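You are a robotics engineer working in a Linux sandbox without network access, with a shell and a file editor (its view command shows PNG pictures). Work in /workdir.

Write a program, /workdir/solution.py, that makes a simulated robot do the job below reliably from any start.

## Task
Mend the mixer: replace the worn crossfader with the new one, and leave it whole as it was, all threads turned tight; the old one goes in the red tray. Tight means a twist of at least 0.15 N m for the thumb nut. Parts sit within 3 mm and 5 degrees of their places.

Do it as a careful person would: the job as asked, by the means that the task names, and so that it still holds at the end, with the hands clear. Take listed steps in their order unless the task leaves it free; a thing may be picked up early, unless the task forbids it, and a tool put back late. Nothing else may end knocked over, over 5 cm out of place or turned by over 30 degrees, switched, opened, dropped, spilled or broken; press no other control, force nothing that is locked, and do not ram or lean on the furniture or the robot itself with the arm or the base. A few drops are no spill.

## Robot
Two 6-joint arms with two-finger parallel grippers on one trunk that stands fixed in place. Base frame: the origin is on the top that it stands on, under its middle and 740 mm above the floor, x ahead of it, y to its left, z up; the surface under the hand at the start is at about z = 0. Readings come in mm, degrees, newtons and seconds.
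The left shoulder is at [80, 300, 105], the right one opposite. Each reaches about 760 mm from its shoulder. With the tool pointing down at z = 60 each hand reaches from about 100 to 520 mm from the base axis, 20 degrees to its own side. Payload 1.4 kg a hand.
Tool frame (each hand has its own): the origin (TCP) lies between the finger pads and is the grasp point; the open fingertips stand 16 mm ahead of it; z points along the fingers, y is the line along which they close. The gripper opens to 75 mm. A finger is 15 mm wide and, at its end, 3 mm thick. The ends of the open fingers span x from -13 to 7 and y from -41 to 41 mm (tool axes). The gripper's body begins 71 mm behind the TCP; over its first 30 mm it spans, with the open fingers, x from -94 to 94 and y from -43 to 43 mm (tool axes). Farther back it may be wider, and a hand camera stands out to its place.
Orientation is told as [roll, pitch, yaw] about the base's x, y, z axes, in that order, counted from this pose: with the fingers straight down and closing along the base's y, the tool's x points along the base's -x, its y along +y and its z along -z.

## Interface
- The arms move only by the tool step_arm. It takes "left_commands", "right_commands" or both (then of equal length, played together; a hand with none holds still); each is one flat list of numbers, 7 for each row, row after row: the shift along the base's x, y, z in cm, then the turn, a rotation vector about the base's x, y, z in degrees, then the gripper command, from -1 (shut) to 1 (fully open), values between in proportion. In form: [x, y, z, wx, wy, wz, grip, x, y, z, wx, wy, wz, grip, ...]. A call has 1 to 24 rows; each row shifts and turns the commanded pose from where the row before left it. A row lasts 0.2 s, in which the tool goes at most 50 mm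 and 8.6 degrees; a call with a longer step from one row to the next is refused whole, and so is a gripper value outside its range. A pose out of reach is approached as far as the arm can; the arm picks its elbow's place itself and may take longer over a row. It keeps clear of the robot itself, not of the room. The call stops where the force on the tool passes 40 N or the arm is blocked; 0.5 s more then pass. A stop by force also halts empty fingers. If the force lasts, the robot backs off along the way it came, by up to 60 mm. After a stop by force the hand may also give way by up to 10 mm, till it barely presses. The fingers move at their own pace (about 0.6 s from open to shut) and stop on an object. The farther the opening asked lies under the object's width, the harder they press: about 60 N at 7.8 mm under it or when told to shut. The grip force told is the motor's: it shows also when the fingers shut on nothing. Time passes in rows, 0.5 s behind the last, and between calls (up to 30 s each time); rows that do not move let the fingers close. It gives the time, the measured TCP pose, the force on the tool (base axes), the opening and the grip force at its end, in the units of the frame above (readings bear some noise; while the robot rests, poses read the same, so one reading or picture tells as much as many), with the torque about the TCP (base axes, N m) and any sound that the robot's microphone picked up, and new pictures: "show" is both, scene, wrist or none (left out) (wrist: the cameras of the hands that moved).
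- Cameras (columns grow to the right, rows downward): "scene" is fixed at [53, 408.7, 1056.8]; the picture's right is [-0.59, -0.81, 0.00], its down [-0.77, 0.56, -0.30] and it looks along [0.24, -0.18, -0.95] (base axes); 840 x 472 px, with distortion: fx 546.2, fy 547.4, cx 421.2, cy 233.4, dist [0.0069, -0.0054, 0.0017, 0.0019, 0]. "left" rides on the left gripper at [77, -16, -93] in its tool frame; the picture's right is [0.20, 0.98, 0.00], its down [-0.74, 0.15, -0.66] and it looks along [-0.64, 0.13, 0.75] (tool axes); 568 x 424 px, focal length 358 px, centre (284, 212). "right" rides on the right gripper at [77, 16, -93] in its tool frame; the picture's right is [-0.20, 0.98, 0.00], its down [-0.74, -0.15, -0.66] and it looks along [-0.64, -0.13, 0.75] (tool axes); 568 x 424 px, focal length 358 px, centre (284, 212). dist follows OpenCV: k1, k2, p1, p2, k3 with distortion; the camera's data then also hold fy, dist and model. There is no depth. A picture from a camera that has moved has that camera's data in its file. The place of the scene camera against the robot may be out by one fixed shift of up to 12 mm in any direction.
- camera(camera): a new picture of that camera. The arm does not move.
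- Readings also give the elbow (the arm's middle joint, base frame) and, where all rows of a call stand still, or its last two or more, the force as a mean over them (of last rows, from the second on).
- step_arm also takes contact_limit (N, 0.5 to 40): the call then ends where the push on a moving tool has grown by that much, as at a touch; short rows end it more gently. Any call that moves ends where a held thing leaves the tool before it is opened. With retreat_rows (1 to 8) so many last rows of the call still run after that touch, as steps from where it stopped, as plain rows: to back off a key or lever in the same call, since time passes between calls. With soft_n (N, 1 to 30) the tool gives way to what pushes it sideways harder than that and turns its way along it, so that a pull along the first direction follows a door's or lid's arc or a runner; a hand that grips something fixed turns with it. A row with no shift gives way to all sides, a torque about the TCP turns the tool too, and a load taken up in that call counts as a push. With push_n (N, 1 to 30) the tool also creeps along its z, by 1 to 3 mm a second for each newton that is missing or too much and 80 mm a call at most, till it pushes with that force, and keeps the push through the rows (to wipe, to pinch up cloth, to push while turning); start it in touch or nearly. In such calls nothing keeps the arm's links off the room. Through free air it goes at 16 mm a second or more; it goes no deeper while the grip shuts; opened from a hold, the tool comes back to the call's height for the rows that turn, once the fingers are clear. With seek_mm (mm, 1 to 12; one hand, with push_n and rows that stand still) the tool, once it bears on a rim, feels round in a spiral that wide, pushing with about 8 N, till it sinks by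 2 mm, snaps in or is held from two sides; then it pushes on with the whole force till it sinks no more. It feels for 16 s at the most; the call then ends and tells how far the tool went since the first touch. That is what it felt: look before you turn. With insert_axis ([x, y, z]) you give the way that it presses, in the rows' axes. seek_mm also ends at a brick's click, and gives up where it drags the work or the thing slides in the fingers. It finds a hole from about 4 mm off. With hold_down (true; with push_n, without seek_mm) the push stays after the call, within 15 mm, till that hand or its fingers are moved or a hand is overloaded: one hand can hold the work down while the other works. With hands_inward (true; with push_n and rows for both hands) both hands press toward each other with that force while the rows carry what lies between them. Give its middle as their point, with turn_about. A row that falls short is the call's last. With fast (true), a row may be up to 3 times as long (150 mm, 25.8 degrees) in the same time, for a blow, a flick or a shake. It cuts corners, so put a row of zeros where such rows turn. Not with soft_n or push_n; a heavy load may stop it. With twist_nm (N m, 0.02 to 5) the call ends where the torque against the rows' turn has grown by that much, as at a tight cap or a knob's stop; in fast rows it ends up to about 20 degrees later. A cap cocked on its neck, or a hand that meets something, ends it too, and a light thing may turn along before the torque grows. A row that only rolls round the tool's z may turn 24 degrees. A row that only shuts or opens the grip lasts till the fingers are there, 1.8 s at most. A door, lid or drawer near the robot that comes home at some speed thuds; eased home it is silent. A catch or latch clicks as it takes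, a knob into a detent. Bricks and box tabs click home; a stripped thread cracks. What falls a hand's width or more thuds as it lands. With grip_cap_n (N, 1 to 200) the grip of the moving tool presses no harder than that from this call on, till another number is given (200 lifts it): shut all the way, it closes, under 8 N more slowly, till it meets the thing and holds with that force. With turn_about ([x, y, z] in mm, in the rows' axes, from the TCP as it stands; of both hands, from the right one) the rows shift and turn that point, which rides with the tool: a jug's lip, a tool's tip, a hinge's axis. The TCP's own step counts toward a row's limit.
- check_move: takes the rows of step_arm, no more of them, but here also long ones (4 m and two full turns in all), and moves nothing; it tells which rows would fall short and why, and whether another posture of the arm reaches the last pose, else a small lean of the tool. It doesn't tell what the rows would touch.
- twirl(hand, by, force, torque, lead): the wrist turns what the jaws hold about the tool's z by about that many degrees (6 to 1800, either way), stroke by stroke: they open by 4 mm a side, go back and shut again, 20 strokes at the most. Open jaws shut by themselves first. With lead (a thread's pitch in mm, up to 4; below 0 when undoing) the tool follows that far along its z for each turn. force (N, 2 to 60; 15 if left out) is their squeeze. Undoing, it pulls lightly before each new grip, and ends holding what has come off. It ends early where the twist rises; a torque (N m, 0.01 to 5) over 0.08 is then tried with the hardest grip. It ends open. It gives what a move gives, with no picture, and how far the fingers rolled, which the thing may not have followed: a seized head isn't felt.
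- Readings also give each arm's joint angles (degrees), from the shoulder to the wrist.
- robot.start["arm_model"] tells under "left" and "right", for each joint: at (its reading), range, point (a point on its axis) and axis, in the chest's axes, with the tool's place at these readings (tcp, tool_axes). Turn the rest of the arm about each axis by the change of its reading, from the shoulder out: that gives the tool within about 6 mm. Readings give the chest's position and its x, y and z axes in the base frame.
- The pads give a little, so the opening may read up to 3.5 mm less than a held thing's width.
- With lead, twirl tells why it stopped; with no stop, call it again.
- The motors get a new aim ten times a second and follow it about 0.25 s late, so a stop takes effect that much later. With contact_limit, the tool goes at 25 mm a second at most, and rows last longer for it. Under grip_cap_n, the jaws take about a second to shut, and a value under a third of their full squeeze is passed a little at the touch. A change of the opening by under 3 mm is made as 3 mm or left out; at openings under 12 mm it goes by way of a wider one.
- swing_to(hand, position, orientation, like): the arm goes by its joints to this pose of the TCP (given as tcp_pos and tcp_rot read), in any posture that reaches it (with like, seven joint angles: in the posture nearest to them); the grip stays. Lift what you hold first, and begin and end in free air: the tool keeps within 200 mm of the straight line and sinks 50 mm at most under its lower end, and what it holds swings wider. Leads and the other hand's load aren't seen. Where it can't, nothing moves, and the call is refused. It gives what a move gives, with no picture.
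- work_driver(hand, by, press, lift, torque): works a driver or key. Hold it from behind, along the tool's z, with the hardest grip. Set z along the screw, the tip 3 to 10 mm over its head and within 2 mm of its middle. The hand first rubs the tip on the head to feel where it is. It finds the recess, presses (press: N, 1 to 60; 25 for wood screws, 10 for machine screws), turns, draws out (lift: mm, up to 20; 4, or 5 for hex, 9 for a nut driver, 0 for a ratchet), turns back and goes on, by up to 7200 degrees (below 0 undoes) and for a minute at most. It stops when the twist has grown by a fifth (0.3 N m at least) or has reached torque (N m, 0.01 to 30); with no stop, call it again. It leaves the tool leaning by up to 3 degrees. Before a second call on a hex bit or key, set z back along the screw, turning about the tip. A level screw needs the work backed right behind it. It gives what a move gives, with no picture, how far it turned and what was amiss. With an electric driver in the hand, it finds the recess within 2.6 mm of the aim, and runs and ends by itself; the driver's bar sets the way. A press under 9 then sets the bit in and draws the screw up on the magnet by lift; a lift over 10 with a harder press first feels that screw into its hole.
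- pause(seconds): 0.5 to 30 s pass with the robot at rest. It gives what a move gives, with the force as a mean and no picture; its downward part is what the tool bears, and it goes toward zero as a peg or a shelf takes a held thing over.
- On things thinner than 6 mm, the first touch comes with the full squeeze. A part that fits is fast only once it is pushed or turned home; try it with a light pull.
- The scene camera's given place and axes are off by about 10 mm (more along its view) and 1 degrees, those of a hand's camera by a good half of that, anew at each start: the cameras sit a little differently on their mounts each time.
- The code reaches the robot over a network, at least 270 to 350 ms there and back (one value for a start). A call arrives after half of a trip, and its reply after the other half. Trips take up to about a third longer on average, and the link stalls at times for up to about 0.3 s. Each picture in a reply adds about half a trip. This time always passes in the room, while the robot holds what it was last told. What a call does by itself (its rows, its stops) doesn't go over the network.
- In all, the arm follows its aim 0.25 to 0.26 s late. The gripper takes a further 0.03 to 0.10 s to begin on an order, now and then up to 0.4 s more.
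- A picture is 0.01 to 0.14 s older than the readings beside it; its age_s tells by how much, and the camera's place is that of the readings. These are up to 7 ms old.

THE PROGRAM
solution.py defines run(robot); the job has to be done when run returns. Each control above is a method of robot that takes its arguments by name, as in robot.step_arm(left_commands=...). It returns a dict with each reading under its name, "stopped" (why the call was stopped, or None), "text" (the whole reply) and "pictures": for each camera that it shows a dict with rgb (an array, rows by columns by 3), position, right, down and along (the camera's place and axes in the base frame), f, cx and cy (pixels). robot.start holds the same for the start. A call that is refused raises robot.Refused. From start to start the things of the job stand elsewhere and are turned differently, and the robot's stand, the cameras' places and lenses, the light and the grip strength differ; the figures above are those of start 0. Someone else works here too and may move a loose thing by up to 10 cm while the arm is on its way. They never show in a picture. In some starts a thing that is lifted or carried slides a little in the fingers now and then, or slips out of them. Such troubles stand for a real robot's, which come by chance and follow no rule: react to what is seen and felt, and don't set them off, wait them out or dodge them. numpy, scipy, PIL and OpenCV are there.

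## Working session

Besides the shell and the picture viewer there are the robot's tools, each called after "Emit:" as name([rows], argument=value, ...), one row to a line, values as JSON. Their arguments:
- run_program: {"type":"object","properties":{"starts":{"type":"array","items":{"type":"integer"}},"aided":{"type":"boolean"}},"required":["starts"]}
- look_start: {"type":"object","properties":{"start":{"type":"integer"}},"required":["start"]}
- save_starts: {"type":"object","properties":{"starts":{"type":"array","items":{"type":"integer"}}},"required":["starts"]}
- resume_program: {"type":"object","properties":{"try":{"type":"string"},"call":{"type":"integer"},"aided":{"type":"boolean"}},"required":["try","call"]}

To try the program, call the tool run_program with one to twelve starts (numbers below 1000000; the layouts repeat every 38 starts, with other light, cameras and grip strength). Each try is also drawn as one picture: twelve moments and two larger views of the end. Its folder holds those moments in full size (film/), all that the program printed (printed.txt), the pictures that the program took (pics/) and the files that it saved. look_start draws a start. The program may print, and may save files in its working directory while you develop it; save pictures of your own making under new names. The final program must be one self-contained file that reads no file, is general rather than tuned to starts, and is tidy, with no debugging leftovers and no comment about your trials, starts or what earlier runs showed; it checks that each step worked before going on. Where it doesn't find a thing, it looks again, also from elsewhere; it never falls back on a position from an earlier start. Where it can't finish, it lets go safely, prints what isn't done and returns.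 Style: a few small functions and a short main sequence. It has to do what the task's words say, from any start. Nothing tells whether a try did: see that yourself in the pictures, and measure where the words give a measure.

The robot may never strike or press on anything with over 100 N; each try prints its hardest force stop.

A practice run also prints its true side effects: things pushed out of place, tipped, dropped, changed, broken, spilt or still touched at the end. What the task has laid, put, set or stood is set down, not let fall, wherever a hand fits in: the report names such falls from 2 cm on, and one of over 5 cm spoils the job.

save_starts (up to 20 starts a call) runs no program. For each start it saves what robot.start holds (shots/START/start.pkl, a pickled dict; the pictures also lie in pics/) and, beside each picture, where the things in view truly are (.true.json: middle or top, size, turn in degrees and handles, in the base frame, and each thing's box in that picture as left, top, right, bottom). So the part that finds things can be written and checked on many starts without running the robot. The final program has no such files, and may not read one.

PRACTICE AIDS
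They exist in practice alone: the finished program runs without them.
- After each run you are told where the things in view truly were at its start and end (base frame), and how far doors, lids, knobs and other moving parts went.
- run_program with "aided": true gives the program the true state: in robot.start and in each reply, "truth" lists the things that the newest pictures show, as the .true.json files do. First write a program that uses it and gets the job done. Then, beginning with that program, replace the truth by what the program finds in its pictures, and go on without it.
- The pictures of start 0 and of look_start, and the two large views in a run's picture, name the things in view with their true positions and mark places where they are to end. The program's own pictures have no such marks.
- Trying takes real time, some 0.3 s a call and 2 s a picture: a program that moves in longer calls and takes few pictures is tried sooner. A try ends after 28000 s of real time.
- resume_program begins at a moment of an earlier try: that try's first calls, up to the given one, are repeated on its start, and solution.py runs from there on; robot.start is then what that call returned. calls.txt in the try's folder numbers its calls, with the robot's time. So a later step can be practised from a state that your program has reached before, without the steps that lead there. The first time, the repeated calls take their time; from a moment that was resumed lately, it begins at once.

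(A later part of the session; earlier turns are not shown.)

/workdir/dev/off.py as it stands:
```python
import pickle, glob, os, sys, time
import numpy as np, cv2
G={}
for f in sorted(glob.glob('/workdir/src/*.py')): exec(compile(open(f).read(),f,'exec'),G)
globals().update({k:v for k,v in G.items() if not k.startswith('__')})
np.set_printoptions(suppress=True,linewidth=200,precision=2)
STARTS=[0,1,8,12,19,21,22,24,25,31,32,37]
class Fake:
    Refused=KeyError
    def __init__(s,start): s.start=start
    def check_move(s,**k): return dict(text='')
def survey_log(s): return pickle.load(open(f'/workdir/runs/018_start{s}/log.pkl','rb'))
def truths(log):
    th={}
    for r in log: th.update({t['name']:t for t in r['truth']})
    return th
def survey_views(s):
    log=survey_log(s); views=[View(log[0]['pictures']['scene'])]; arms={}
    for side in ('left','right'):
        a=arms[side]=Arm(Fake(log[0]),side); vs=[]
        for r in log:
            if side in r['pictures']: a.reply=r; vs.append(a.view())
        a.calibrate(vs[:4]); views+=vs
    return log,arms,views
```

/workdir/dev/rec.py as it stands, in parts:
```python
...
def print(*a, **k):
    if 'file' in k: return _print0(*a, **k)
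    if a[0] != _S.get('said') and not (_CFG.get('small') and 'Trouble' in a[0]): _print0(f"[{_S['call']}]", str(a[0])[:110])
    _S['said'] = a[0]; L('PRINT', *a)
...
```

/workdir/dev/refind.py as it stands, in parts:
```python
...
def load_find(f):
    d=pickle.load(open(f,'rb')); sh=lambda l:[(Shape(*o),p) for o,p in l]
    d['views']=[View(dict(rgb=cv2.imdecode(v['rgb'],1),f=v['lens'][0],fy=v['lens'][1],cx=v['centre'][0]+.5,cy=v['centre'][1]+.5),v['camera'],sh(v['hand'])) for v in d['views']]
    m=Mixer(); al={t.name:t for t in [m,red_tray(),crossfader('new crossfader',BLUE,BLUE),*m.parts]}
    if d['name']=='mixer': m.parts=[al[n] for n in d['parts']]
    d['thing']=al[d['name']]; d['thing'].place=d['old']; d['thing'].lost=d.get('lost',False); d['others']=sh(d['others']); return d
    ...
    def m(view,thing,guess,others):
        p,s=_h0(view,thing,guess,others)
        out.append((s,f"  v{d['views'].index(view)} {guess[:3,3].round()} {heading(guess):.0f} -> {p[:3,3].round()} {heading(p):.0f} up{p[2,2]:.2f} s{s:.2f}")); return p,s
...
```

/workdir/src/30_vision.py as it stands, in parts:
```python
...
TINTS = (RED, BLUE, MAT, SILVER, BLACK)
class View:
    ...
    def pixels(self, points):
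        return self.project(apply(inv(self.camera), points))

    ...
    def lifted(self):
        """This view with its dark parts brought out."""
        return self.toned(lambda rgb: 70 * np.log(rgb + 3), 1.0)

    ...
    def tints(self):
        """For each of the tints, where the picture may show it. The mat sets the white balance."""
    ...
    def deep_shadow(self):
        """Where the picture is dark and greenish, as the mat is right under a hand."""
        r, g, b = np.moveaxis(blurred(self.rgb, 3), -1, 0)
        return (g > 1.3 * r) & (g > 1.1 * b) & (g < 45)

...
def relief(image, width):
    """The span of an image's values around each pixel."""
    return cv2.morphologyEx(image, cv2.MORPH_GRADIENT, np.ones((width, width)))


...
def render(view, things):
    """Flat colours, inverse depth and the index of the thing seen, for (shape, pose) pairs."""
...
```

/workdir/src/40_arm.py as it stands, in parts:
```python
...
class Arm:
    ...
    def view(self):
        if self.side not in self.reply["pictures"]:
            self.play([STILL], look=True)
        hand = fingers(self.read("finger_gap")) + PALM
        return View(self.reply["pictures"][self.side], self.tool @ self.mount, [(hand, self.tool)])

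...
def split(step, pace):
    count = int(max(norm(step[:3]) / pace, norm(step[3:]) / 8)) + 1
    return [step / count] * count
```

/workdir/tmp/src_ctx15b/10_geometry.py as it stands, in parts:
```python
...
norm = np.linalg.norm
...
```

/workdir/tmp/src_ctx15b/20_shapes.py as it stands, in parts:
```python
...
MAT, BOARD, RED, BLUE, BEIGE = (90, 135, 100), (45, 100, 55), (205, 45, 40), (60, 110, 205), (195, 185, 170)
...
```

```bash
cd /workdir && cat src/30_vision.py
```

```text
# ---------------------------------------------------------------- fitting shapes to pictures

TINTS = (RED, BLUE, MAT, SILVER, BLACK)


class View:
    """A picture with the pose of its camera and the parts of the robot that show in it."""
    blur = 0.7

    def __init__(self, picture, camera=None, hand=()):
        self.rgb, self.hand = picture["rgb"], list(hand)
        self.lens = np.array([picture["f"], picture.get("fy", picture["f"])])
        self.centre = np.array([picture["cx"], picture["cy"]]) - 0.5
        self.matrix = np.r_[np.c_[np.diag(self.lens), self.centre], [(0, 0, 1)]]
        if picture.get("dist") is not None:
            self.rgb = cv2.undistort(self.rgb, self.matrix, np.asarray(picture["dist"], float))
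        self.size = np.array(self.rgb.shape[1::-1])
        self.camera = camera_pose(picture) if camera is None else camera

    @cached_property
    def smooth(self):
        return blurred(self.rgb, self.blur)

    def tone(self, rgb):
        """Colours as this view shows them."""
        return rgb

    def project(self, points):
        """Pixels of points that are given in the camera's frame."""
        return points[..., :2] / np.maximum(points[..., 2:], 1) * self.lens + self.centre

    def pixels(self, points):
        return self.project(apply(inv(self.camera), points))

    def inside(self, pixels, margin=0):
        return ((pixels >= margin) & (pixels <= self.size - 1 - margin)).all(-1)

    def overhead(self, image, corner, cell, count):
        """An image of this view, laid onto a square grid that starts at a pose."""
        plane = (inv(self.camera) @ corner)[:3, [0, 1, 3]] * (cell, cell, 1)
        return cv2.warpPerspective(image, self.matrix @ plane, (count, count), flags=cv2.WARP_INVERSE_MAP)

    def toned(self, tone, blur):
        view = copy(self)
        view.tone, view.blur = tone, blur
        view.rgb = view.smooth = blurred(tone(np.float32(self.rgb)), blur)
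        return view

    @property
    def plain(self):
        return self

    @cached_property
    def hues(self):
        """This view without its brightness, and so without shadows."""
        return self.toned(lambda rgb: 1000 * (rgb + 4) / (rgb + 4).sum(-1, keepdims=True), 1.8)

    @cached_property
    def lifted(self):
        """This view with its dark parts brought out."""
        return self.toned(lambda rgb: 70 * np.log(rgb + 3), 1.0)

    @cached_property
    def coarse(self):
        """This view at a quarter of its size, in which a fit reaches farther."""
        (f, fy), (cx, cy) = self.lens / 4, (self.centre + 0.5) / 4
        rgb = cv2.resize(np.float32(self.rgb), None, fx=0.25, fy=0.25, interpolation=cv2.INTER_AREA)
        return View(dict(rgb=rgb, f=f, fy=fy, cx=cx, cy=cy), self.camera, self.hand)

    @cached_property
    def tints(self):
        """For each of the tints, where the picture may show it. The mat sets the white balance."""
        soft = blurred(self.rgb, 1.2) + 4
        r, g, b = np.moveaxis(soft, -1, 0)
        green = (g > 1.15 * r) & (g > 1.08 * b) & (g > 50)
        masks = tints_of(soft * MAT / np.median(soft[green], 0) if green.mean() > 0.03 else soft)
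        masks[TINTS.index(BLUE)] |= (b > 200) & (b > r + 25) & (b > g + 5)
        return masks

    @cached_property
    def dark_spots(self):
        """Where the picture is darker than it is all around."""
        grey = (self.lifted.rgb.max(-1) / 1.6).astype(np.uint8)
        return grey < cv2.medianBlur(grey, 121) - 11.0

    @cached_property
    def deep_shadow(self):
        """Where the picture is dark and greenish, as the mat is right under a hand."""
        r, g, b = np.moveaxis(blurred(self.rgb, 3), -1, 0)
        return (g > 1.3 * r) & (g > 1.1 * b) & (g < 45)

    def votes(self, tint, others, beside=True):
        """1 where the picture has this tint, -1 where it has not, 0 where a known thing is in the way.

        For what may lie on the other things, not beside them, only their parts of this tint are in the way.
        Black may shine light on the mat; on other things it has to be darker than they are.
        """
        colours, _, owner = render(self, self.hand + others)
        alike = tints_of(colours)[TINTS.index(tint)] & (colours != PANEL).any(-1)
        in_the_way = (owner >= 0) & (beside | (owner < len(self.hand)) | alike)
        hidden = cv2.dilate(in_the_way.astype(np.uint8), np.ones((5, 5)))
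        shown = self.tints[TINTS.index(tint)]
        if tint is BLACK:
            shown = np.where(owner >= 0, shown & self.dark_spots, shown | self.tints[TINTS.index(SILVER)])
        return np.where(shown, 1, -1).astype(np.float32) * (1 - hidden)


def tints_of(rgb):
    r, g, b = np.moveaxis(rgb, -1, 0)
    red, blue = r > 1.5 * np.maximum(g, b), (b > 1.3 * g) & (b > 1.7 * r) & (b > 42)
    green = (g > 1.25 * r) & (g > 1.13 * b) & (g < 2.4 * r) & (g > 35)
    grey = ~(red | blue | green)
    return np.array([red, blue, green, grey & (g > 95), grey & (g < 120)])


def camera_pose(picture):
    matrix = np.eye(4)
    axes = np.column_stack([picture["right"], picture["down"], picture["along"]])
    matrix[:3, :3] = Rotation.from_matrix(axes).as_matrix()
    matrix[:3, 3] = picture["position"]
    return matrix


def sample(image, pixels):
    grid = pixels.reshape(len(pixels), -1, 2).astype(np.float32)
    values = cv2.remap(image, grid, None, cv2.INTER_LINEAR, borderMode=cv2.BORDER_REPLICATE)
    return values.reshape(pixels.shape[:-1] + image.shape[2:])


def blurred(image, sigma):
    return cv2.GaussianBlur(np.float32(image), (0, 0), sigma)


def relief(image, width):
    """The span of an image's values around each pixel."""
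    return cv2.morphologyEx(image, cv2.MORPH_GRADIENT, np.ones((width, width)))


def clip_near(corners, near=15):
    """The part of a polygon that lies in front of the camera."""
    if corners[:, 2].min() >= near:
        return corners
    kept = []
    for a, b in zip(corners, np.roll(corners, -1, 0)):
        if a[2] >= near:
            kept.append(a)
        if (a[2] >= near) != (b[2] >= near):
            kept.append(a + (b - a) * (near - a[2]) / (b[2] - a[2]))
    return np.array(kept)


def render(view, things):
    """Flat colours, inverse depth and the index of the thing seen, for (shape, pose) pairs."""
    width, height = view.size
    colours = np.full((height, width, 3), MAT, np.float32)
    nearness = np.zeros((height, width), np.float32)
    owner = np.full((height, width), -1, np.int8)
    us, vs = ((np.arange(n, dtype=np.float32) - c) / f for n, c, f in zip(view.size, view.centre, view.lens))
    for index, (shape, place) in enumerate(things):
        local = inv(view.camera) @ place
        for corners, normal, colour in shape.faces:
            corners, normal = apply(local, corners), local[:3, :3] @ normal
            distance = normal @ corners[0]
            if distance > -0.1 or corners[:, 2].max() < 16:
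                continue
            outline = view.project(clip_near(corners))
            u0, v0 = np.clip(outline.min(0), 0, view.size).astype(int)
            u1, v1 = np.clip(outline.max(0) + 2, 0, view.size).astype(int)
            if u0 >= u1 or v0 >= v1:
                continue
            mask = np.zeros((v1 - v0, u1 - u0), np.uint8)
            cv2.fillPoly(mask, [((outline - (u0, v0)) * 16).round().astype(np.int32)], 1, shift=4)
            a, b, c = normal / distance
            near = np.minimum(a * us[u0:u1] + b * vs[v0:v1, None] + c, 1 / max(corners[:, 2].min(), 15))
            box = np.s_[v0:v1, u0:u1]
            won = (mask > 0) & (near > nearness[box])
            colours[box][won], nearness[box][won], owner[box][won] = colour, near[won], index
    return colours, nearness, owner


class Edges:
    """Points on those edges of a shape that should show in a view, with the contrast across them."""

    def __init__(self, view, shape, place, others, faint):
        local, shape = inv(view.camera) @ place, shape.shaded(place)
        self.ends, thin = shape.outline(inv(local)[:3, 3])
        spans = norm(np.diff(view.project(apply(local, self.ends)), axis=1)[:, 0], axis=1)
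        counts = np.clip((spans / 5).round(), 1, 70).astype(int)
        which = np.repeat(np.arange(len(counts)), counts)
        share = np.concatenate([(np.arange(n) + 0.5) / n for n in counts])[:, None]
        self.ends, self.thin, self.share = self.ends[which], thin[which], share
        self.points = self.ends[:, 0] * (1 - share) + self.ends[:, 1] * share
        self.contrast = np.zeros_like(self.points)
        seen, pixels, normals = self.projected(view, local)
        colours, nearness, owner = render(view, [(shape, place), *others])
        sides = pixels[:, None] + normals[:, None] * np.array([-2.2, 0, 2.2])[:, None]
        u, v = np.clip(sides.round(), 0, view.size - 1).astype(int).T
        depth = 1 / np.maximum(nearness[v, u], 1e-5)
        before, on, after = view.tone(colours[v, u])
        self.contrast = np.where(self.thin[:, None], on, after - before)
        covered = (owner[v, u] > 0) & (depth < seen[:, 2] - 2)
        strong = norm(self.contrast, axis=1) > np.where(self.thin, 150, faint)
        keep = (seen[:, 2] > 20) & view.inside(pixels, 3) & (depth[1] > seen[:, 2] * 0.98 - 1)
        keep &= ~covered.any(0) & (owner[v, u] == 0).any(0) & strong
        for name in ("ends", "thin", "share", "points", "contrast"):
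            setattr(self, name, getattr(self, name)[keep])
        self.contrast /= norm(self.contrast, axis=1, keepdims=True)

    def projected(self, view, local):
        """The points in the camera's frame, their pixels and the edges' normals in the picture."""
        seen = apply(local, self.points)
        pixels = view.project(seen)
        along = view.project(seen + 0.01 * (self.ends[:, 1] - self.ends[:, 0]) @ local[:3, :3].T) - pixels
        along /= norm(along, axis=1, keepdims=True) + 1e-12
        return seen, pixels, along[:, ::-1] * (-1, 1)

    def match(self, view, pixels, normals, reach):
        """How far across each edge the picture shows it, and how clearly (0 to 1)."""
        offsets = np.arange(-reach - 2, reach + 2.1, 0.5)
        across = pixels[:, None] + normals[:, None] * offsets[:, None]
        along = normals[:, None, ::-1] * (1.5, -1.5)
        colour = sum(sample(view.smooth, across + k * along) for k in (-1, 0, 1)) / 3
        profile = np.einsum("nkc,nc->nk", colour, self.contrast)
        rise = profile[:, 6:-2] - profile[:, 2:-6]
        dip = (profile[:, 8:] + profile[:, :-8] - 2 * profile[:, 4:-4]) * 0.7
        response = np.where(self.thin[:, None], dip, rise)
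        offsets = offsets[4:-4]
        middle = response[:, 1:-1]
        peaks = (middle >= response[:, :-2]) & (middle > response[:, 2:]) & (middle > 0)
        best = (peaks * np.abs(middle) * np.exp(-0.5 * (offsets[1:-1] / reach) ** 2)).argmax(1)
        rows = np.arange(len(best))
        left, top, right = (response[rows, best + k] for k in (0, 1, 2))
        found = offsets[best + 1] + np.clip(0.25 * (right - left) / (2 * top - left - right + 1e-6), -0.5, 0.5)
        return found, peaks[rows, best] * top ** 2 / (top ** 2 + 12 ** 2)

    def best_shifts(self, view, local, reach, count):
        """The shifts in the picture at which the edges fit best, with their scores."""
        _, pixels, normals = self.projected(view, local)
        chosen = np.arange(0, len(pixels), len(pixels) // 250 + 1)
        steps = np.arange(-reach, reach + 1, 2.0)
        shifts = np.stack(np.meshgrid(steps, steps), -1).reshape(-1, 2)
        spots, across = pixels[chosen, None] + shifts, normals[chosen, None] * 2.5
        soft = blurred(view.rgb, 1.6)
        change = sample(soft, spots + across) - sample(soft, spots - across)
        rise = np.einsum("nkc,nc->nk", change, self.contrast[chosen])
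        score = (rise / (np.abs(rise) + 25) * view.inside(spots)).mean(0).reshape(len(steps), -1)
        peaks = np.flatnonzero(score >= cv2.dilate(score, np.ones((5, 5))))
        return [(score.flat[k], shifts[k]) for k in peaks[np.argsort(-score.flat[peaks])[:count]]]


def refine(view, edges, place, guess, spread, reaches):
    """Least squares on the edges, held toward a guess; gives the pose and the share that fits."""
    for reach in reaches:
        local = inv(view.camera) @ place
        seen, pixels, normals = edges.projected(view, local)
        offsets, clarity = edges.match(view, pixels, normals, reach)
        clarity = clarity * view.inside(pixels, 2)
        pull = normals * view.lens / seen[:, 2:]
        pull = np.c_[pull, -(pull * seen[:, :2]).sum(1) / seen[:, 2]] @ local[:3, :3]
        jacobian = np.c_[pull, np.radians(np.cross(edges.points, pull))]
        drift, step = to_twist(inv(guess) @ place), np.zeros(6)
        prior = 1 / np.square(spread)
        for scale in (reach / 2, reach / 3, reach / 4, reach / 4):
            weight = 0.5 * clarity / (1 + ((offsets - jacobian @ step) / scale) ** 2) ** 2
            weighted = jacobian.T * weight
            step = np.linalg.solve(weighted @ jacobian + np.diag(prior), weighted @ offsets - prior * drift)
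        place = place @ to_pose(step)
    return place, np.mean(clarity * np.exp(-0.5 * ((offsets - jacobian @ step) / (0.5 + 0.57 * view.blur)) ** 2))


def fit(view, shape, guess, spread, others=(), search=0, faint=30):
    """The pose of a shape near a guess, and how well it fits (0 to 1).

    spread tells the guess's doubt along and about the shape's axes; search, in pixels, lets the
    shape be sought that far from where the guess shows it; edges of less contrast than faint are left out.
    Printed lines only count at the end, because one scale mark looks like the next.
    """
    edges = Edges(view, Shape(shape.faces), guess, others, faint)
    if len(edges.points) < 8:
        return guess, 0.0
    local = inv(view.camera) @ guess
    middle = apply(local, edges.points).mean(0)
    shifts = [shift for _, shift in edges.best_shifts(view, local, search, 3)] if search else []
    trials = []
    for shift in [np.zeros(2), *shifts]:
        moved = pose(*(view.camera[:3, :3] @ np.r_[shift * middle[2] / view.lens, 0])) @ guess
        trials.append(refine(view, edges, moved, guess, spread, (8, 8, 6, 6, 4, 4, 3) if search else (5, 4, 3)))
    place = max(trials, key=lambda trial: trial[1])[0]
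    edges = Edges(view, shape, place, others, faint)
    if len(edges.points) < 8:
        return guess, 0.0
    return refine(view, edges, place, guess, spread, (4, 3, 2.5, 2.5))
```

View /workdir/tmp/o.png

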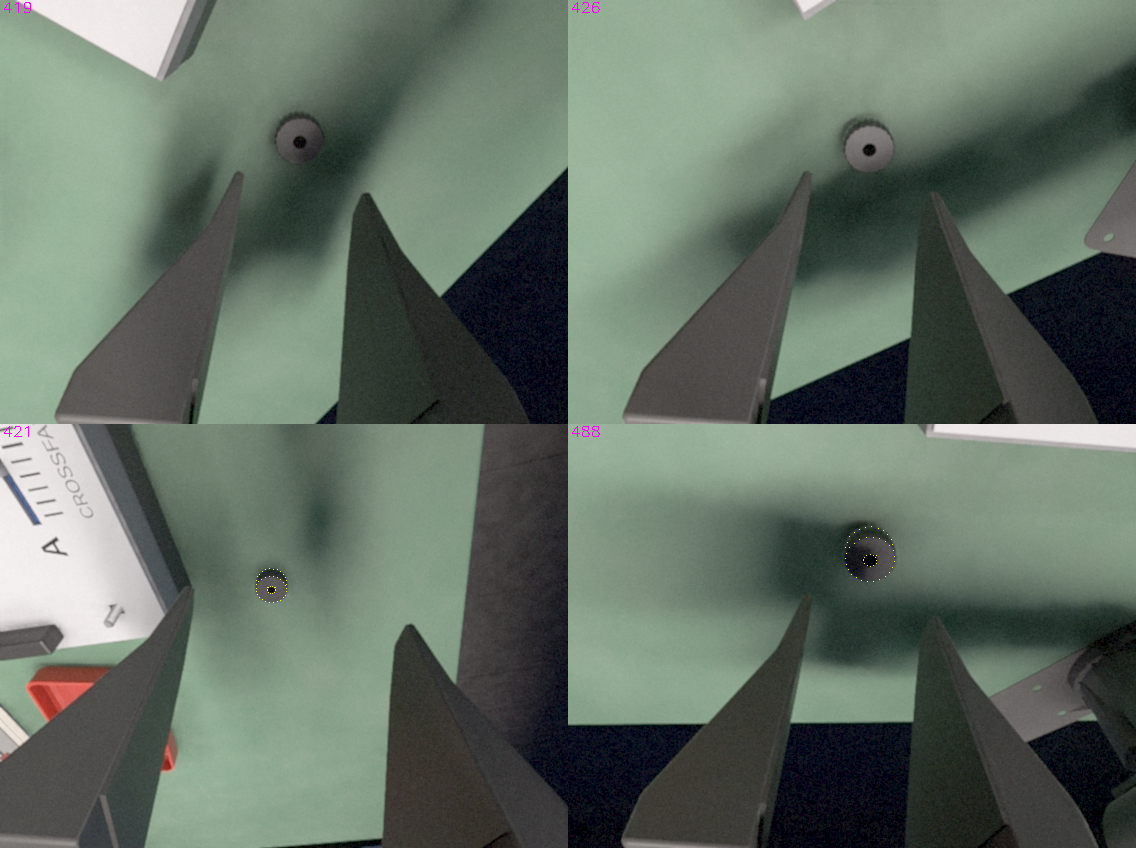

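```bash
cd /workdir && cat src/50_things.py
```

```text
# ---------------------------------------------------------------- the things of the job

UPRIGHT = pose()
HALF_TURNS, ANY_TURN = (0, 180), range(0, 360, 15)


@dataclass
class Grip:
    """A pose of the hand on a thing, whose cost grows when it has failed. stroke is how far it turns a nut.

    The fingers come on with some play, and the width that they then find may be off by the leeway.
    """
    pose: np.ndarray
    width: float
    lean: float
    cost: float = 0
    stroke: float = 0
    play: float = 18
    leeway: float = 2.5

    @property
    def opening(self):
        return self.width + self.play


def grips(tips, yaws, width, leans=(0, 10, -10, 20, -20, 30, -30), frame=UPRIGHT, cants=(0,)):
    """Grips with the fingertips at a point, leaning about the line along which they close or canted across it."""
    tool = pose(z=16) @ DOWN
    return [Grip(frame @ pose(*tips, cant, 0, yaw) @ pose(pitch=lean) @ tool, width, abs(lean) + 3 * abs(cant))
            for yaw in yaws for lean in leans for cant in cants]


def rolled(size, angle, endwise=False):
    """The pose in which a box meets the ground when it is rolled about its length, or else tipped toward its end."""
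    turn = pose(pitch=angle) if endwise else pose(roll=-angle)
    return pose(z=np.abs(turn[2, :3]) @ size / 2) @ turn @ pose(z=-size[2] / 2)


def on_end(place):
    return abs(place[2, 0]) > 0.75


def stands(place):
    return place[2, 2] > 0.75


class Thing:
    """Something on the bench. Its frame lies in the middle of its foot.

    turns are those that leave it looking the same, rests the ways it can lie, and from a roll of short
    it drops upright. seat is its place in the mixer, and entry the height over the seat at which it
    hangs just clear. body is its look in the fingers' shadow and closeup its look on the mat, in views
    of these tones, which have weights. slip tells how far it may be off in a grip, along and about the tool's axes.
    A part is lost from when it has fallen or is missed till it is held again.
    """
    shape = body = closeup = tint = seat = place = None
    grips = side_grips = rescue_grips = ()
    turns, rests, tones, lost = HALF_TURNS, [UPRIGHT], dict(plain=1), False
    short, entry, sag, raised, least_score = 18, 0, 0, 0, 0.6
    slip = (2, 0.1, 0.5, 0.05, 1, 0.05)

    def __init__(self, name, size, **traits):
        self.name, self.size = name, np.array(size, float)
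        vars(self).update(traits)

    @property
    def small(self):
        """Whether the thing is too small for one picture to tell its distance well."""
        return self.size.max() < 40

    @property
    def level(self):
        return apply(self.place, self.points)[:, 2].min()

    @property
    def middle(self):
        return apply(self.place, (0, 0, self.size[2] / 2))

    @property
    def rest(self):
        """The way of lying that is nearest to the thing's pose."""
        return max(self.rests, key=lambda rest: rest[2, :3] @ self.place[2, :3])

    @property
    def likely_rests(self):
        """Only a fall puts a part on its end."""
        return [rest for rest in self.rests if not on_end(rest) or self.lost or rest is self.rest]

    @property
    def askew(self):
        return angle_between(self.rest[2, :3], self.place[2, :3]) > 11

    @property
    def levelled(self):
        """The thing's place on the mat, without the errors in its tilt and height."""
        return pose(*self.middle[:2], yaw=heading(self.place @ inv(self.rest))) @ self.rest

    def grips_at(self, place):
        return self.grips if stands(place) else self.side_grips

    def patch(self, rest):
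        """The middle and the extent of what shows in the thing's tint when it rests that way."""
        return apply(rest, (0, 0, self.size[2] / 2)), np.abs(rest[:3, :3]) @ self.size

    @property
    def points(self):
        xs, ys = (np.linspace(-length / 2, length / 2, int(length / 30) + 2) for length in self.size[:2])
        return np.array([(x, y, z) for x in xs for y in ys for z in (0, self.size[2])])

    def distance(self, points):
        return outside(points, self.place, self.size)


def outside(points, place, size):
    """How far points lie outside a box that stands at a place."""
    beyond = np.abs(apply(inv(place @ pose(z=size[2] / 2)), points)) - np.divide(size, 2)
    return norm(np.maximum(beyond, 0), axis=-1) + np.minimum(beyond.max(-1), 0)


def small_part(name, size, shape, **traits):
    """A part that is rolled back upright in steps. Out of a tight place it is fetched from any side."""
    rests = [rolled(size, roll) for roll in (0, 90, 180)] + [rolled(size, 90, endwise=True)] * (size[0] > size[1])
    ways, rescues, corners = [], [], np.concatenate([face[0] for face in shape.faces])
    for rest in rests[1:]:
        ways += grips((0, 0, 5), HALF_TURNS if on_end(rest) else (90, 270), 0, (0, 18, -18, 36), inv(rest))
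    for rest in rests:
        rescues += grips((0, 0, 8), ANY_TURN, 0, (0, 20, -20), inv(rest), (0, 18, -18))
    ways, rescues = ([replace(grip, width=np.ptp(corners @ grip.pose[:3, 1]), play=play, leeway=15) for grip in group]
                     for group, play in ((ways, 18), (rescues, 10)))
    return Thing(name, size, shape=shape, rests=rests, side_grips=ways, rescue_grips=rescues, **traits)


def cap(name, colour, seat):
    """Held by its ends, a cap can tilt in a leaning hand, so such grips cost more."""
    ways = grips((0, 0, 5), (0, 180), 13.5)
    ways += [replace(grip, cost=0.5 * grip.lean) for grip in grips((0, 0, 5), (90, 270), 23.4)]
    body, stripe = block(0, 0, 0.3, 17.8, 23.4, 13.4, colour), face(oblong(0, 0, 18.1, 21.5, 2.5), WHITE)
    return small_part(name, (24, 14, 18), shape=body + stripe, body=body, tint=colour,
                      tones=dict(plain=1, lifted=1, hues=0.7), grips=ways, seat=seat, entry=14)


def nut(name, seat):
    ways = [replace(grip, stroke=stroke, cost=cost)
            for stroke, cost in ((135, 0), (75, 25)) for grip in grips((0, 0, 6), ANY_TURN, 23.4)]
    return small_part(name, (24, 24, 16), shape=nut_shape(), closeup=loose_nut_shape(), tint=BLACK,
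                      tones=dict(lifted=1, hues=0.8), grips=ways, seat=seat, entry=19, turns=ANY_TURN)


def crossfader(name, colour, tint):
    """Upright it is gripped across its width, on its side by its lever or across its height."""
    size = (84, 20, 22)
    rests = [UPRIGHT, rolled(size, 90)]
    lying = inv(rests[1])
    ways = grips((0, 19.5, 7.5), [90], 7.8, [30], lying)
    for x, yaw in ((17, 0), (-17, 180)):
        ways += grips((x, 0, 5), [yaw], 21.4, frame=lying)
        ways += grips((x, 0, 10), [yaw], 23.5, range(-24, 25, 8), lying, (14, -14, 19, -19, 24, -24))
    return Thing(name, size, shape=fader_shape(colour), tint=tint, tones=dict(plain=1, hues=1), rests=rests, short=16,
                 grips=grips((0, 0, 9), HALF_TURNS, 19.1), side_grips=ways, seat=pose(0, -107, 35), entry=16,
                 slip=(2, 0.1, 2, 0.05, 2, 0.05))


def red_tray():
    return Thing("red tray", (150, 110, 25), shape=tray_shape(), tint=RED)


class Mixer(Thing):
    """The case with the parts that sit on it."""

    def __init__(self):
        super().__init__("mixer", (220, 300, 81), tint=SILVER, turns=[0], least_score=0.25, case=case_shape())
        ribs = [replace(grip, cost=grip.lean ** 2 / 90)
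                for x in (-94.3, 94.3) for grip in grips((x, 9, 6), (90, 270), 11.6)]
        self.plate = Thing("face plate", (218, 147, 20), shape=plate_shape(), tint=SILVER, grips=ribs, turns=[0],
                           seat=pose(0, -75, 58), entry=23, sag=10, least_score=0.25, slip=(2, 0.5, 2, 1.5, 4, 1))
        self.caps = [cap("left cap", BLACK, pose(-36, -38, 63)), cap("right cap", BLACK, pose(36, -38, 63)),
                     cap("red cap", RED, pose(0, -107, 63, yaw=90))]
        self.nuts = [nut("left nut", pose(-85, -122, 61)), nut("right nut", pose(85, -122, 61))]
        self.fader = crossfader("worn crossfader", BEIGE, SILVER)
        self.parts = [self.fader, self.plate, *self.nuts, *self.caps]

    @property
    def shape(self):
        shown = self.parts[1:] if self.plate in self.parts else self.parts
        return self.case + total(part.shape.at(pose(z=part.raised) @ part.seat) for part in shown)

    def patch(self, rest):
        return self.plate.patch(self.plate.seat @ pose(z=-7))

    def distance(self, points):
        boxes = ((0, (220, 300, 61)), (-75, (200, 125, 81)), (82, (120, 110, 76)))
        return np.min([outside(points, self.place @ pose(y=y), size) for y, size in boxes], 0)

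    def off_fittings(self, points):
        """How near points in the mixer's frame come to the ribs, knobs, levers, studs and parts on its top."""
        boxes = [(part.seat, part.size if part in self.parts else (7, 7, 14)) for part in self.caps + self.nuts]
        for side in (-1, 1):
            boxes += [(pose(side * 94.3, -47.4, 61), (11, 64, 17)), (pose(side * 52, 82, 60), (15, 108, 16))]
        return min(outside(points, place, size).min() for place, size in boxes)


# ---------------------------------------------------------------- finding things

def merit(view, shape, place, others, shine):
    """How well a shape's pixels have the right tints, each tint counting for itself; less where few of them show.

    shine tells how much it counts where a black face looks light.
    """
    colours, _, owner = render(view, [(shape.shaded(place, 0), place), *view.hand, *others])
    colours, (red, blue, green, light, dark) = colours[owner == 0], view.tints[:, owner == 0]
    wanted = np.r_[tints_of(colours) & colours.any(1), [~colours.any(1)]]
    right = [red, blue, green, np.maximum(light, 0.6 * dark), np.maximum(dark, shine * light), ~green]
    counts = wanted.sum(1)
    shares = (wanted * right).sum(1) / np.sqrt(counts + 20)
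    return shares.sum() / (counts / np.sqrt(counts + 20) + 0.1).sum() * min(len(colours) / 3000, 1) ** 0.15


def blankness(view, thing, place):
    """1 where a thing's plain faces look plain; less where a stripe, slot or hole shows on them."""
    colours, _, owner = render(view, [((thing.closeup or thing.shape).shaded(place), place), *view.hand])
    flat = (owner == 0) & (relief(colours[..., 1] + 300.0 * owner, 7) == 0)
    return max(1 - 3 * (relief(view.lifted.rgb.mean(-1), 3)[flat] > 25).sum() / (flat.sum() + 50), 0.5)


def isolation(view, thing, place, others):
    """1 where only a small part explains a patch of its tint, and all around it looks as it should."""
    _, nearness, owner = render(view, [(thing.shape, place), *view.hand])
    own, votes, no_mat = owner == 0, view.votes(thing.tint, others, beside=False), view.votes(MAT, others) < 0
    new = (votes > 0) & (render(view, others)[1] < 1.1 * nearness)
    ring = (relief(own.astype(np.uint8), 15) > relief(own.astype(np.uint8), 5)) & ~own & (votes != 0)
    alike = (norm(view.lifted.rgb - np.median(view.lifted.rgb[own], 0), axis=-1) < 30) & ~view.tints[TINTS.index(MAT)]
    return min(new[own].mean() / 0.6, 1) * max(1 - 2.5 * ((alike | no_mat)[ring].sum() + 10) / (ring.sum() + 10), 0)


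def flips(thing, rest):
    """The turns that change the look of a thing that rests this way, but not the patch it covers."""
    return [0] if 180 in thing.turns and abs(rest[2, 2]) > 0.9 else HALF_TURNS


def sightings(view, votes, thing, middle, radius):
    """The poses at which a patch of the thing's size gets the most votes, with their scores."""
    for rest in thing.likely_rests:
        centre, extent = thing.patch(rest)
        cell = max(extent[:2].min() / 20, radius / 200)
        inner = (extent[:2] / cell / 2).round().astype(int) * 2 + 1
        outer = inner + 2 * (inner.min() // 4 + 1)
        peaks = []
        for yaw in range(0, 180, 6):
            corner = pose(*middle[:2], middle[2] + centre[2], yaw=yaw) @ pose(-radius, -radius)
            grid = view.overhead(votes, corner, cell, int(2 * radius / cell))
            inside, around = (cv2.boxFilter(grid, -1, box.tolist(), normalize=False, borderType=cv2.BORDER_CONSTANT)
                              for box in (inner, outer))
            scores = inside / inner.prod() - 0.5 * (around - inside) / (outer.prod() - inner.prod())
            for _ in range(3):
                _, score, _, spot = cv2.minMaxLoc(scores)
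                peaks.append((score, corner @ pose(*np.multiply(spot, cell))))
                cv2.circle(scores, spot, int(inner.max()), -1, -1)
        kept = []
        for score, place in sorted(peaks, key=lambda peak: -peak[0]):
            known = [norm((place - k)[:2, 3]) < 0.6 * extent.max() and abs(place[0, :2] @ k[0, :2]) > 0.7 for k in kept]
            if score > thing.least_score and len(kept) < 4 and not any(known):
                kept.append(place)
                yield from ((score, place @ pose(yaw=flip) @ pose(*-centre) @ rest) for flip in flips(thing, rest))


def measure(view, thing, guess, doubt, others, search, centre=UPRIGHT):
    """The pose of a thing near a guess, and how sure it is (0 to 1).

    doubt tells how far the guess may be off at a centre on the thing: across, up, in tilt and in turn.
    A picture hardly tells the roll of a slim thing, so that is kept.
    """
    guess, shape = guess @ centre, (thing.closeup or thing.shape).at(inv(centre))
    (across, up, tilt, turn), upright = doubt, np.abs(guess[2, :3])
    tilt = np.where([np.delete(thing.size, k).max() < 40 for k in range(3)], 0.1, tilt)
    spread = np.r_[across + (up - across) * upright, tilt + (turn - tilt) * upright]
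    trials, shine = [], 0.75 if thing.small else 0.4
    for tone, weight in thing.tones.items():
        place, quality = fit(getattr(view, tone), shape, guess, spread, view.hand + others, search)
        trials.append((place @ inv(centre), weight * quality * merit(view, shape, place, others, shine)))
    return max(trials, key=lambda trial: trial[1])


def home_in(view, thing, place, others):
    """Measures a thing from a rough guess; gives its pose and a score, which is 0 if it is not there."""
    doubt, least = (20, 15, 15, 7) if thing.lost else (20, 7, 1.5, 7), 0.5 if thing.lost and not thing.small else 0.3
    stages = [(view.coarse, 14, 0.1), (view.coarse, 6, 0.2)] if thing.size.max() > 100 else []
    for image, search, needed in stages + [(view, 24, 0.15), (view, 8, least)]:
        place, score = measure(image, thing, place, doubt, [] if thing.lost else others, search)
        if score < needed:
            return place, 0
    return place, score


def old_guesses(views, thing):
    """Poses, each with a view, for a thing that is where it was or has just tipped over."""
    spot = pose(z=thing.level) @ thing.levelled @ inv(thing.rest)
    tipped = [spot @ pose(yaw=flip) @ rest
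              for rest in thing.likely_rests for flip in flips(thing, rest) if flip or rest is not thing.rest]
    return [(place, view) for view in views for place in [thing.place, *tipped]]


def new_guesses(views, thing, others):
    """Poses, each with a view, from patches of a thing's tint. A lost part may also lie on the mixer."""
    middles, radius, found = [(250, 0, 0)], 600, []
    if thing.place is not None:
        middles = [np.r_[thing.middle[:2], level] for level in ((0, 60) if thing.lost else [thing.level])]
        radius = 450 if thing.lost else 130 + thing.size.max() / 2
    for view in views:
        votes = view.votes(thing.tint, others, beside=not thing.lost)
        for middle in middles:
            found += [(score, place, view) for score, place in sightings(view, votes, thing, middle, radius)]
    yield from (entry[1:] for entry in sorted(found, key=lambda entry: -entry[0])[:60 if thing.lost else 40])


def likelihood(view, thing, place):
    """How much a pose counts: less in the scene camera, far from where the thing was, or lying another way."""
    weight = (1 if view.hand else 0.6) * (blankness(view, thing, place) if len(thing.rests) > 1 else 1)
    if thing.place is None:
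        return weight
    near = thing.lost or norm((place - thing.place)[:2, 3]) < 25 + thing.size.max()
    habit = 0.02 if not thing.small else 0.1 if thing.lost else 0.18
    return weight * (1 if near else 0.6) * (1 - habit * (1 - place[:3, 2] @ thing.place[:3, 2]))


def find(views, thing, others=(), needed=lambda place: 0):
    """The pose at which a thing is most surely seen in these views, with the score needed there; or None."""
    others, best = list(others), (0, None)
    for guesses in ([] if thing.place is None else old_guesses(views, thing), new_guesses(views, thing, others)):
        for guess, view in guesses:
            place, score = home_in(view, thing, guess, others)
            if score > best[0] and thing.lost and thing.small:
                score *= isolation(view, thing, place, others)
            if score > best[0] and score > needed(place):
                best = max(best, (score * likelihood(view, thing, place), place), key=lambda trial: trial[0])
        if best[0] > (0.42 if thing.small else 0.55):
            break
    return best[1]
```

```bash
cd /workdir && cat > tmp/q1.py <<'E'
import sys; sys.path.insert(0,'/workdir/dev')
from refind import *
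for a in sys.argv[1:]:
    t,c=a.split(':')
    for f in glob.glob(f'/workdir/runs/{t}/finds/{int(c):04d}*'):
        d=load_find(f); v=d['views'][-1]; th=d['thing']
        print(a, th.name, 'old',th.place[:3,3].round(1))
        for g,_ in G['old_guesses']([v],th)[:2]:
            p,s=G['home_in'](v,th,g,d['others'])
            print('   ',p[:3,3].round(1),'up %.2f s %.2f'%(p[2,2],s),'iso %.2f'%G['isolation'](v,th,p,d['others']) if s else '')
E
python3 tmp/q1.py $(for c in 419 421 426 434 442 456 462 468 474 488; do echo 048_start313:$c; done)
```

```text
048_start313:419 left nut old [239.  360.8  -2.7]
    [236.8 361.5  -6.3] up 1.00 s 0.53 iso 0.28
    [231.6 369.6   7.5] up 0.00 s 0.31 iso 0.01
048_start313:421 left nut old [239.  360.8  -2.7]
    [241.5 361.4  -5. ] up 1.00 s 0.52 iso 0.97
    [228.9 367.8  16.7] up 0.00 s 0.34 iso 0.60
048_start313:426 left nut old [241.5 361.4  -5. ]
    [235.9 361.8  -8.6] up 1.00 s 0.39 iso 0.44
    [230.1 373.    0.3] up -0.00 s 0.34 iso 0.10
048_start313:434 left nut old [242.1 361.4  -5.5]
    [235.9 362.   -8.3] up 1.00 s 0.36 iso 0.47
    [231.5 370.5   6.5] up -0.00 s 0.31 iso 0.24
048_start313:442 left nut old [242.3 361.3  -6.2]
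    [235.5 362.2  -9.5] up 1.00 s 0.37 iso 0.47
    [229.7 371.4   3. ] up -0.00 s 0.00 
048_start313:456 left nut old [242.1 361.   -5.6]
    [236.6 361.6  -7.2] up 1.00 s 0.55 iso 0.22
    [230.8 371.6   2.3] up -0.00 s 0.33 iso 0.00
048_start313:462 left nut old [241.6 361.1  -4.9]
    [236.7 361.1  -5.7] up 1.00 s 0.54 iso 0.26
    [231.1 372.2   2. ] up -0.00 s 0.31 iso 0.00
048_start313:468 left nut old [242.  362.   -5.9]
    [236.7 361.2  -5.4] up 1.00 s 0.53 iso 0.26
    [230.5 371.9   2.1] up 0.00 s 0.34 iso 0.00
048_start313:474 left nut old [241.9 361.   -5.4]
    [236.7 360.6  -4.4] up 1.00 s 0.51 iso 0.22
    [231.4 368.1  10.2] up 0.00 s 0.31 iso 0.01
048_start313:488 left nut old [242.  361.8  -5.5]
    [237.1 361.2  -4.9] up 1.00 s 0.58 iso 0.35
    [234.  371.   -4.3] up -0.00 s 0.31 iso 0.00
```

```bash
cd /workdir && grep -n "deep_shadow" src/*.py; cat > tmp/q2.py <<'E'
import sys; sys.path.insert(0,'/workdir/dev')
from refind import *
ims=[]
for a in sys.argv[1:]:
    t,c=a.split(':')
    for f in glob.glob(f'/workdir/runs/{t}/finds/{int(c):04d}*'):
        d=load_find(f); view=v=d['views'][-1]; thing=th=d['thing']; others=d['others']
        g=G['old_guesses']([v],th)[0][0]
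        place,s=G['home_in'](v,th,g,d['others'])
        _, nearness, owner = render(view, [(thing.shape, place), *view.hand])
        own, votes, no_mat = owner == 0, view.votes(thing.tint, others, beside=False), view.votes(MAT, others) < 0
        new = (votes > 0) & (render(view, others)[1] < 1.1 * nearness)
        ring = (relief(own.astype(np.uint8), 15) > relief(own.astype(np.uint8), 5)) & ~own & (votes != 0)
        alike = (norm(view.lifted.rgb - np.median(view.lifted.rgb[own], 0), axis=-1) < 30) & ~view.tints[TINTS.index(MAT)]
        print(a,'new %.2f alike %.2f nomat %.2f deep %.2f both %.2f'%(new[own].mean(),alike[ring].mean(),no_mat[ring].mean(),view.deep_shadow[ring].mean(),((alike|no_mat)&~view.deep_shadow)[ring].mean()), np.median(view.rgb[ring&no_mat],0), np.median(view.rgb[ring&~no_mat],0))
        u=v.pixels(place[:3,3]).astype(int); b=np.s_[max(u[1]-50,0):u[1]+50,u[0]-50:u[0]+50]
        im=np.clip(255*(v.rgb/255)**.6,0,255).astype(np.uint8); m=im.copy(); m[ring&no_mat]=(255,0,0); m[ring&~no_mat]=(0,255,0)
        ims.append(cv2.resize(np.vstack([im[b],m[b]]),(250,500),interpolation=cv2.INTER_NEAREST))
cv2.imwrite('tmp/o.png',np.hstack(ims)[...,::-1])
E
python3 tmp/q2.py $(for c in 419 426 456 488; do echo 048_start313:$c; done)
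```

```text
src/30_vision.py:89:    def deep_shadow(self):
src/55_bench.py:40:            votes = np.maximum(view.votes(MAT, known), view.deep_shadow - np.float32(1))
048_start313:419 new 0.95 alike 0.00 nomat 0.28 deep 0.42 both 0.00 [10. 17. 13.] [38. 48. 38.]
048_start313:426 new 0.91 alike 0.00 nomat 0.22 deep 0.25 both 0.04 [15. 23. 18.] [47.5 58.  47. ]
048_start313:456 new 0.94 alike 0.01 nomat 0.30 deep 0.46 both 0.00 [ 9. 15. 11.] [35. 44. 35.]
048_start313:488 new 0.94 alike 0.09 nomat 0.26 deep 0.47 both 0.00 [ 9. 16. 12.] [41. 52. 43.]
```

View /workdir/tmp/o.png

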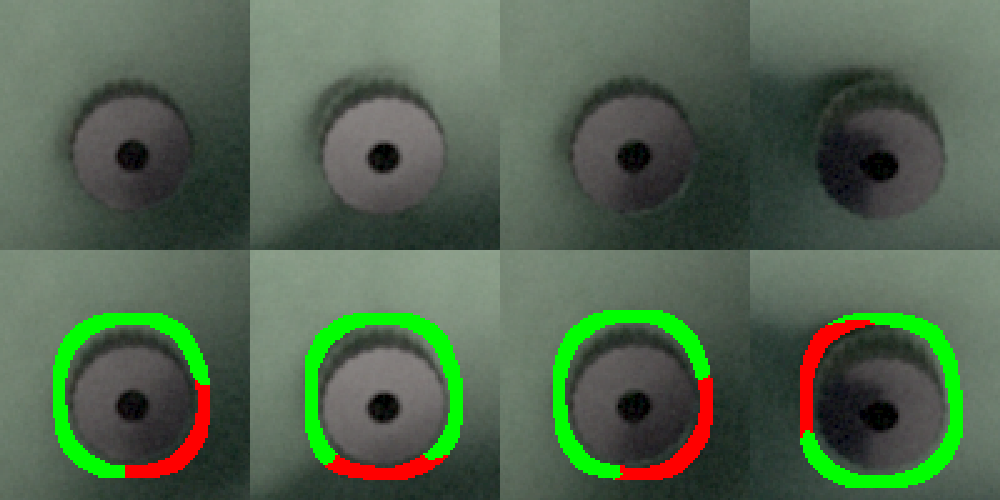

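```bash
cd /workdir && cp -r src tmp/src_ctx16a && cat dev/regress.py && cat dev/ed.py && cat dev/off.py | head -20; ls runs/042_start10; ls runs/042*/finds | wc -l
```

```text
"""regress.py GLOB [name] : re-runs recorded finds, lists those that differ"""
import sys; sys.path.insert(0,'/workdir/dev')
from refind import *
from collections import defaultdict
cv2.setNumThreads(1)
sc=defaultdict(list); t0=time.time()
for f in sorted(sum((glob.glob(f'/workdir/runs/{g}/finds/*{sys.argv[2] if len(sys.argv)>2 else ""}*') for g in sys.argv[1].split(',')),[])):
    d=load_find(f); r=explain(d,0); o=d['result']; th=d['thing']; s=max([t[0] for t in d['trials']],default=0)
    mid=lambda p:apply(p,(0,0,th.size[2]/2))
    fm=lambda p:None if p is None else f"{mid(p).round()} {heading(p):.0f} up{p[2,2]:.1f}"
    if r is not None: sc[th.name.split()[-1] if 'red' not in th.name else th.name].append((s,len(d['trials'])))
    if (r is None)!=(o is None) or (r is not None and (norm((mid(r)-mid(o))[:2])>(12 if d['old'] is None else 5) or abs(r[2,2]-o[2,2])>.2)):
        p=r if r is not None else o
        tr=min(((t['centre'],t['yaw']) for t in d['truth'] if 'centre' in t and t['name'].split()[-1]==th.name.split()[-1]),key=lambda c:norm(np.array(c[0][:2])-p[:2,3]),default=None)
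        print(f[14:-4].replace('/finds/',':'),'was',fm(o),'now',fm(r),'s%.2f'%s,tr,flush=True)
for k,v in sc.items(): v=np.array(v); print(k,len(v),np.percentile(v[:,0],[0,5,25,50]),'trials',v[:,1].mean().round())
print('%.0f s'%(time.time()-t0))
def _p(f): return '/workdir/'+(f if '/' in f else f'src/{f}.py')
def sub(f,a,b):
    f=_p(f); s=open(f).read(); assert s.count(a)==1,(f,a,s.count(a)); open(f,'w').write(s.replace(a,b))
def between(f,a,b,new):
    f=_p(f); s=open(f).read(); i=s.index(a); j=s.index(b,i) if b else len(s); open(f,'w').write(s[:i]+new+s[j:])
import pickle, glob, os, sys, time
import numpy as np, cv2
G={}
for f in sorted(glob.glob('/workdir/src/*.py')): exec(compile(open(f).read(),f,'exec'),G)
globals().update({k:v for k,v in G.items() if not k.startswith('__')})
np.set_printoptions(suppress=True,linewidth=200,precision=2)
STARTS=[0,1,8,12,19,21,22,24,25,31,32,37]
class Fake:
    Refused=KeyError
    def __init__(s,start): s.start=start
    def check_move(s,**k): return dict(text='')
def survey_log(s): return pickle.load(open(f'/workdir/runs/018_start{s}/log.pkl','rb'))
def truths(log):
    th={}
    for r in log: th.update({t['name']:t for t in r['truth']})
    return th
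def survey_views(s):
    log=survey_log(s); views=[View(log[0]['pictures']['scene'])]; arms={}
    for side in ('left','right'):
        a=arms[side]=Arm(Fake(log[0]),side); vs=[]
calls.txt
ck00.pkl
ck01.pkl
ck02.pkl
ck03.pkl
ck04.pkl
ck05.pkl
film.png
finds
log.txt
printed.txt
solution.py
1143
```

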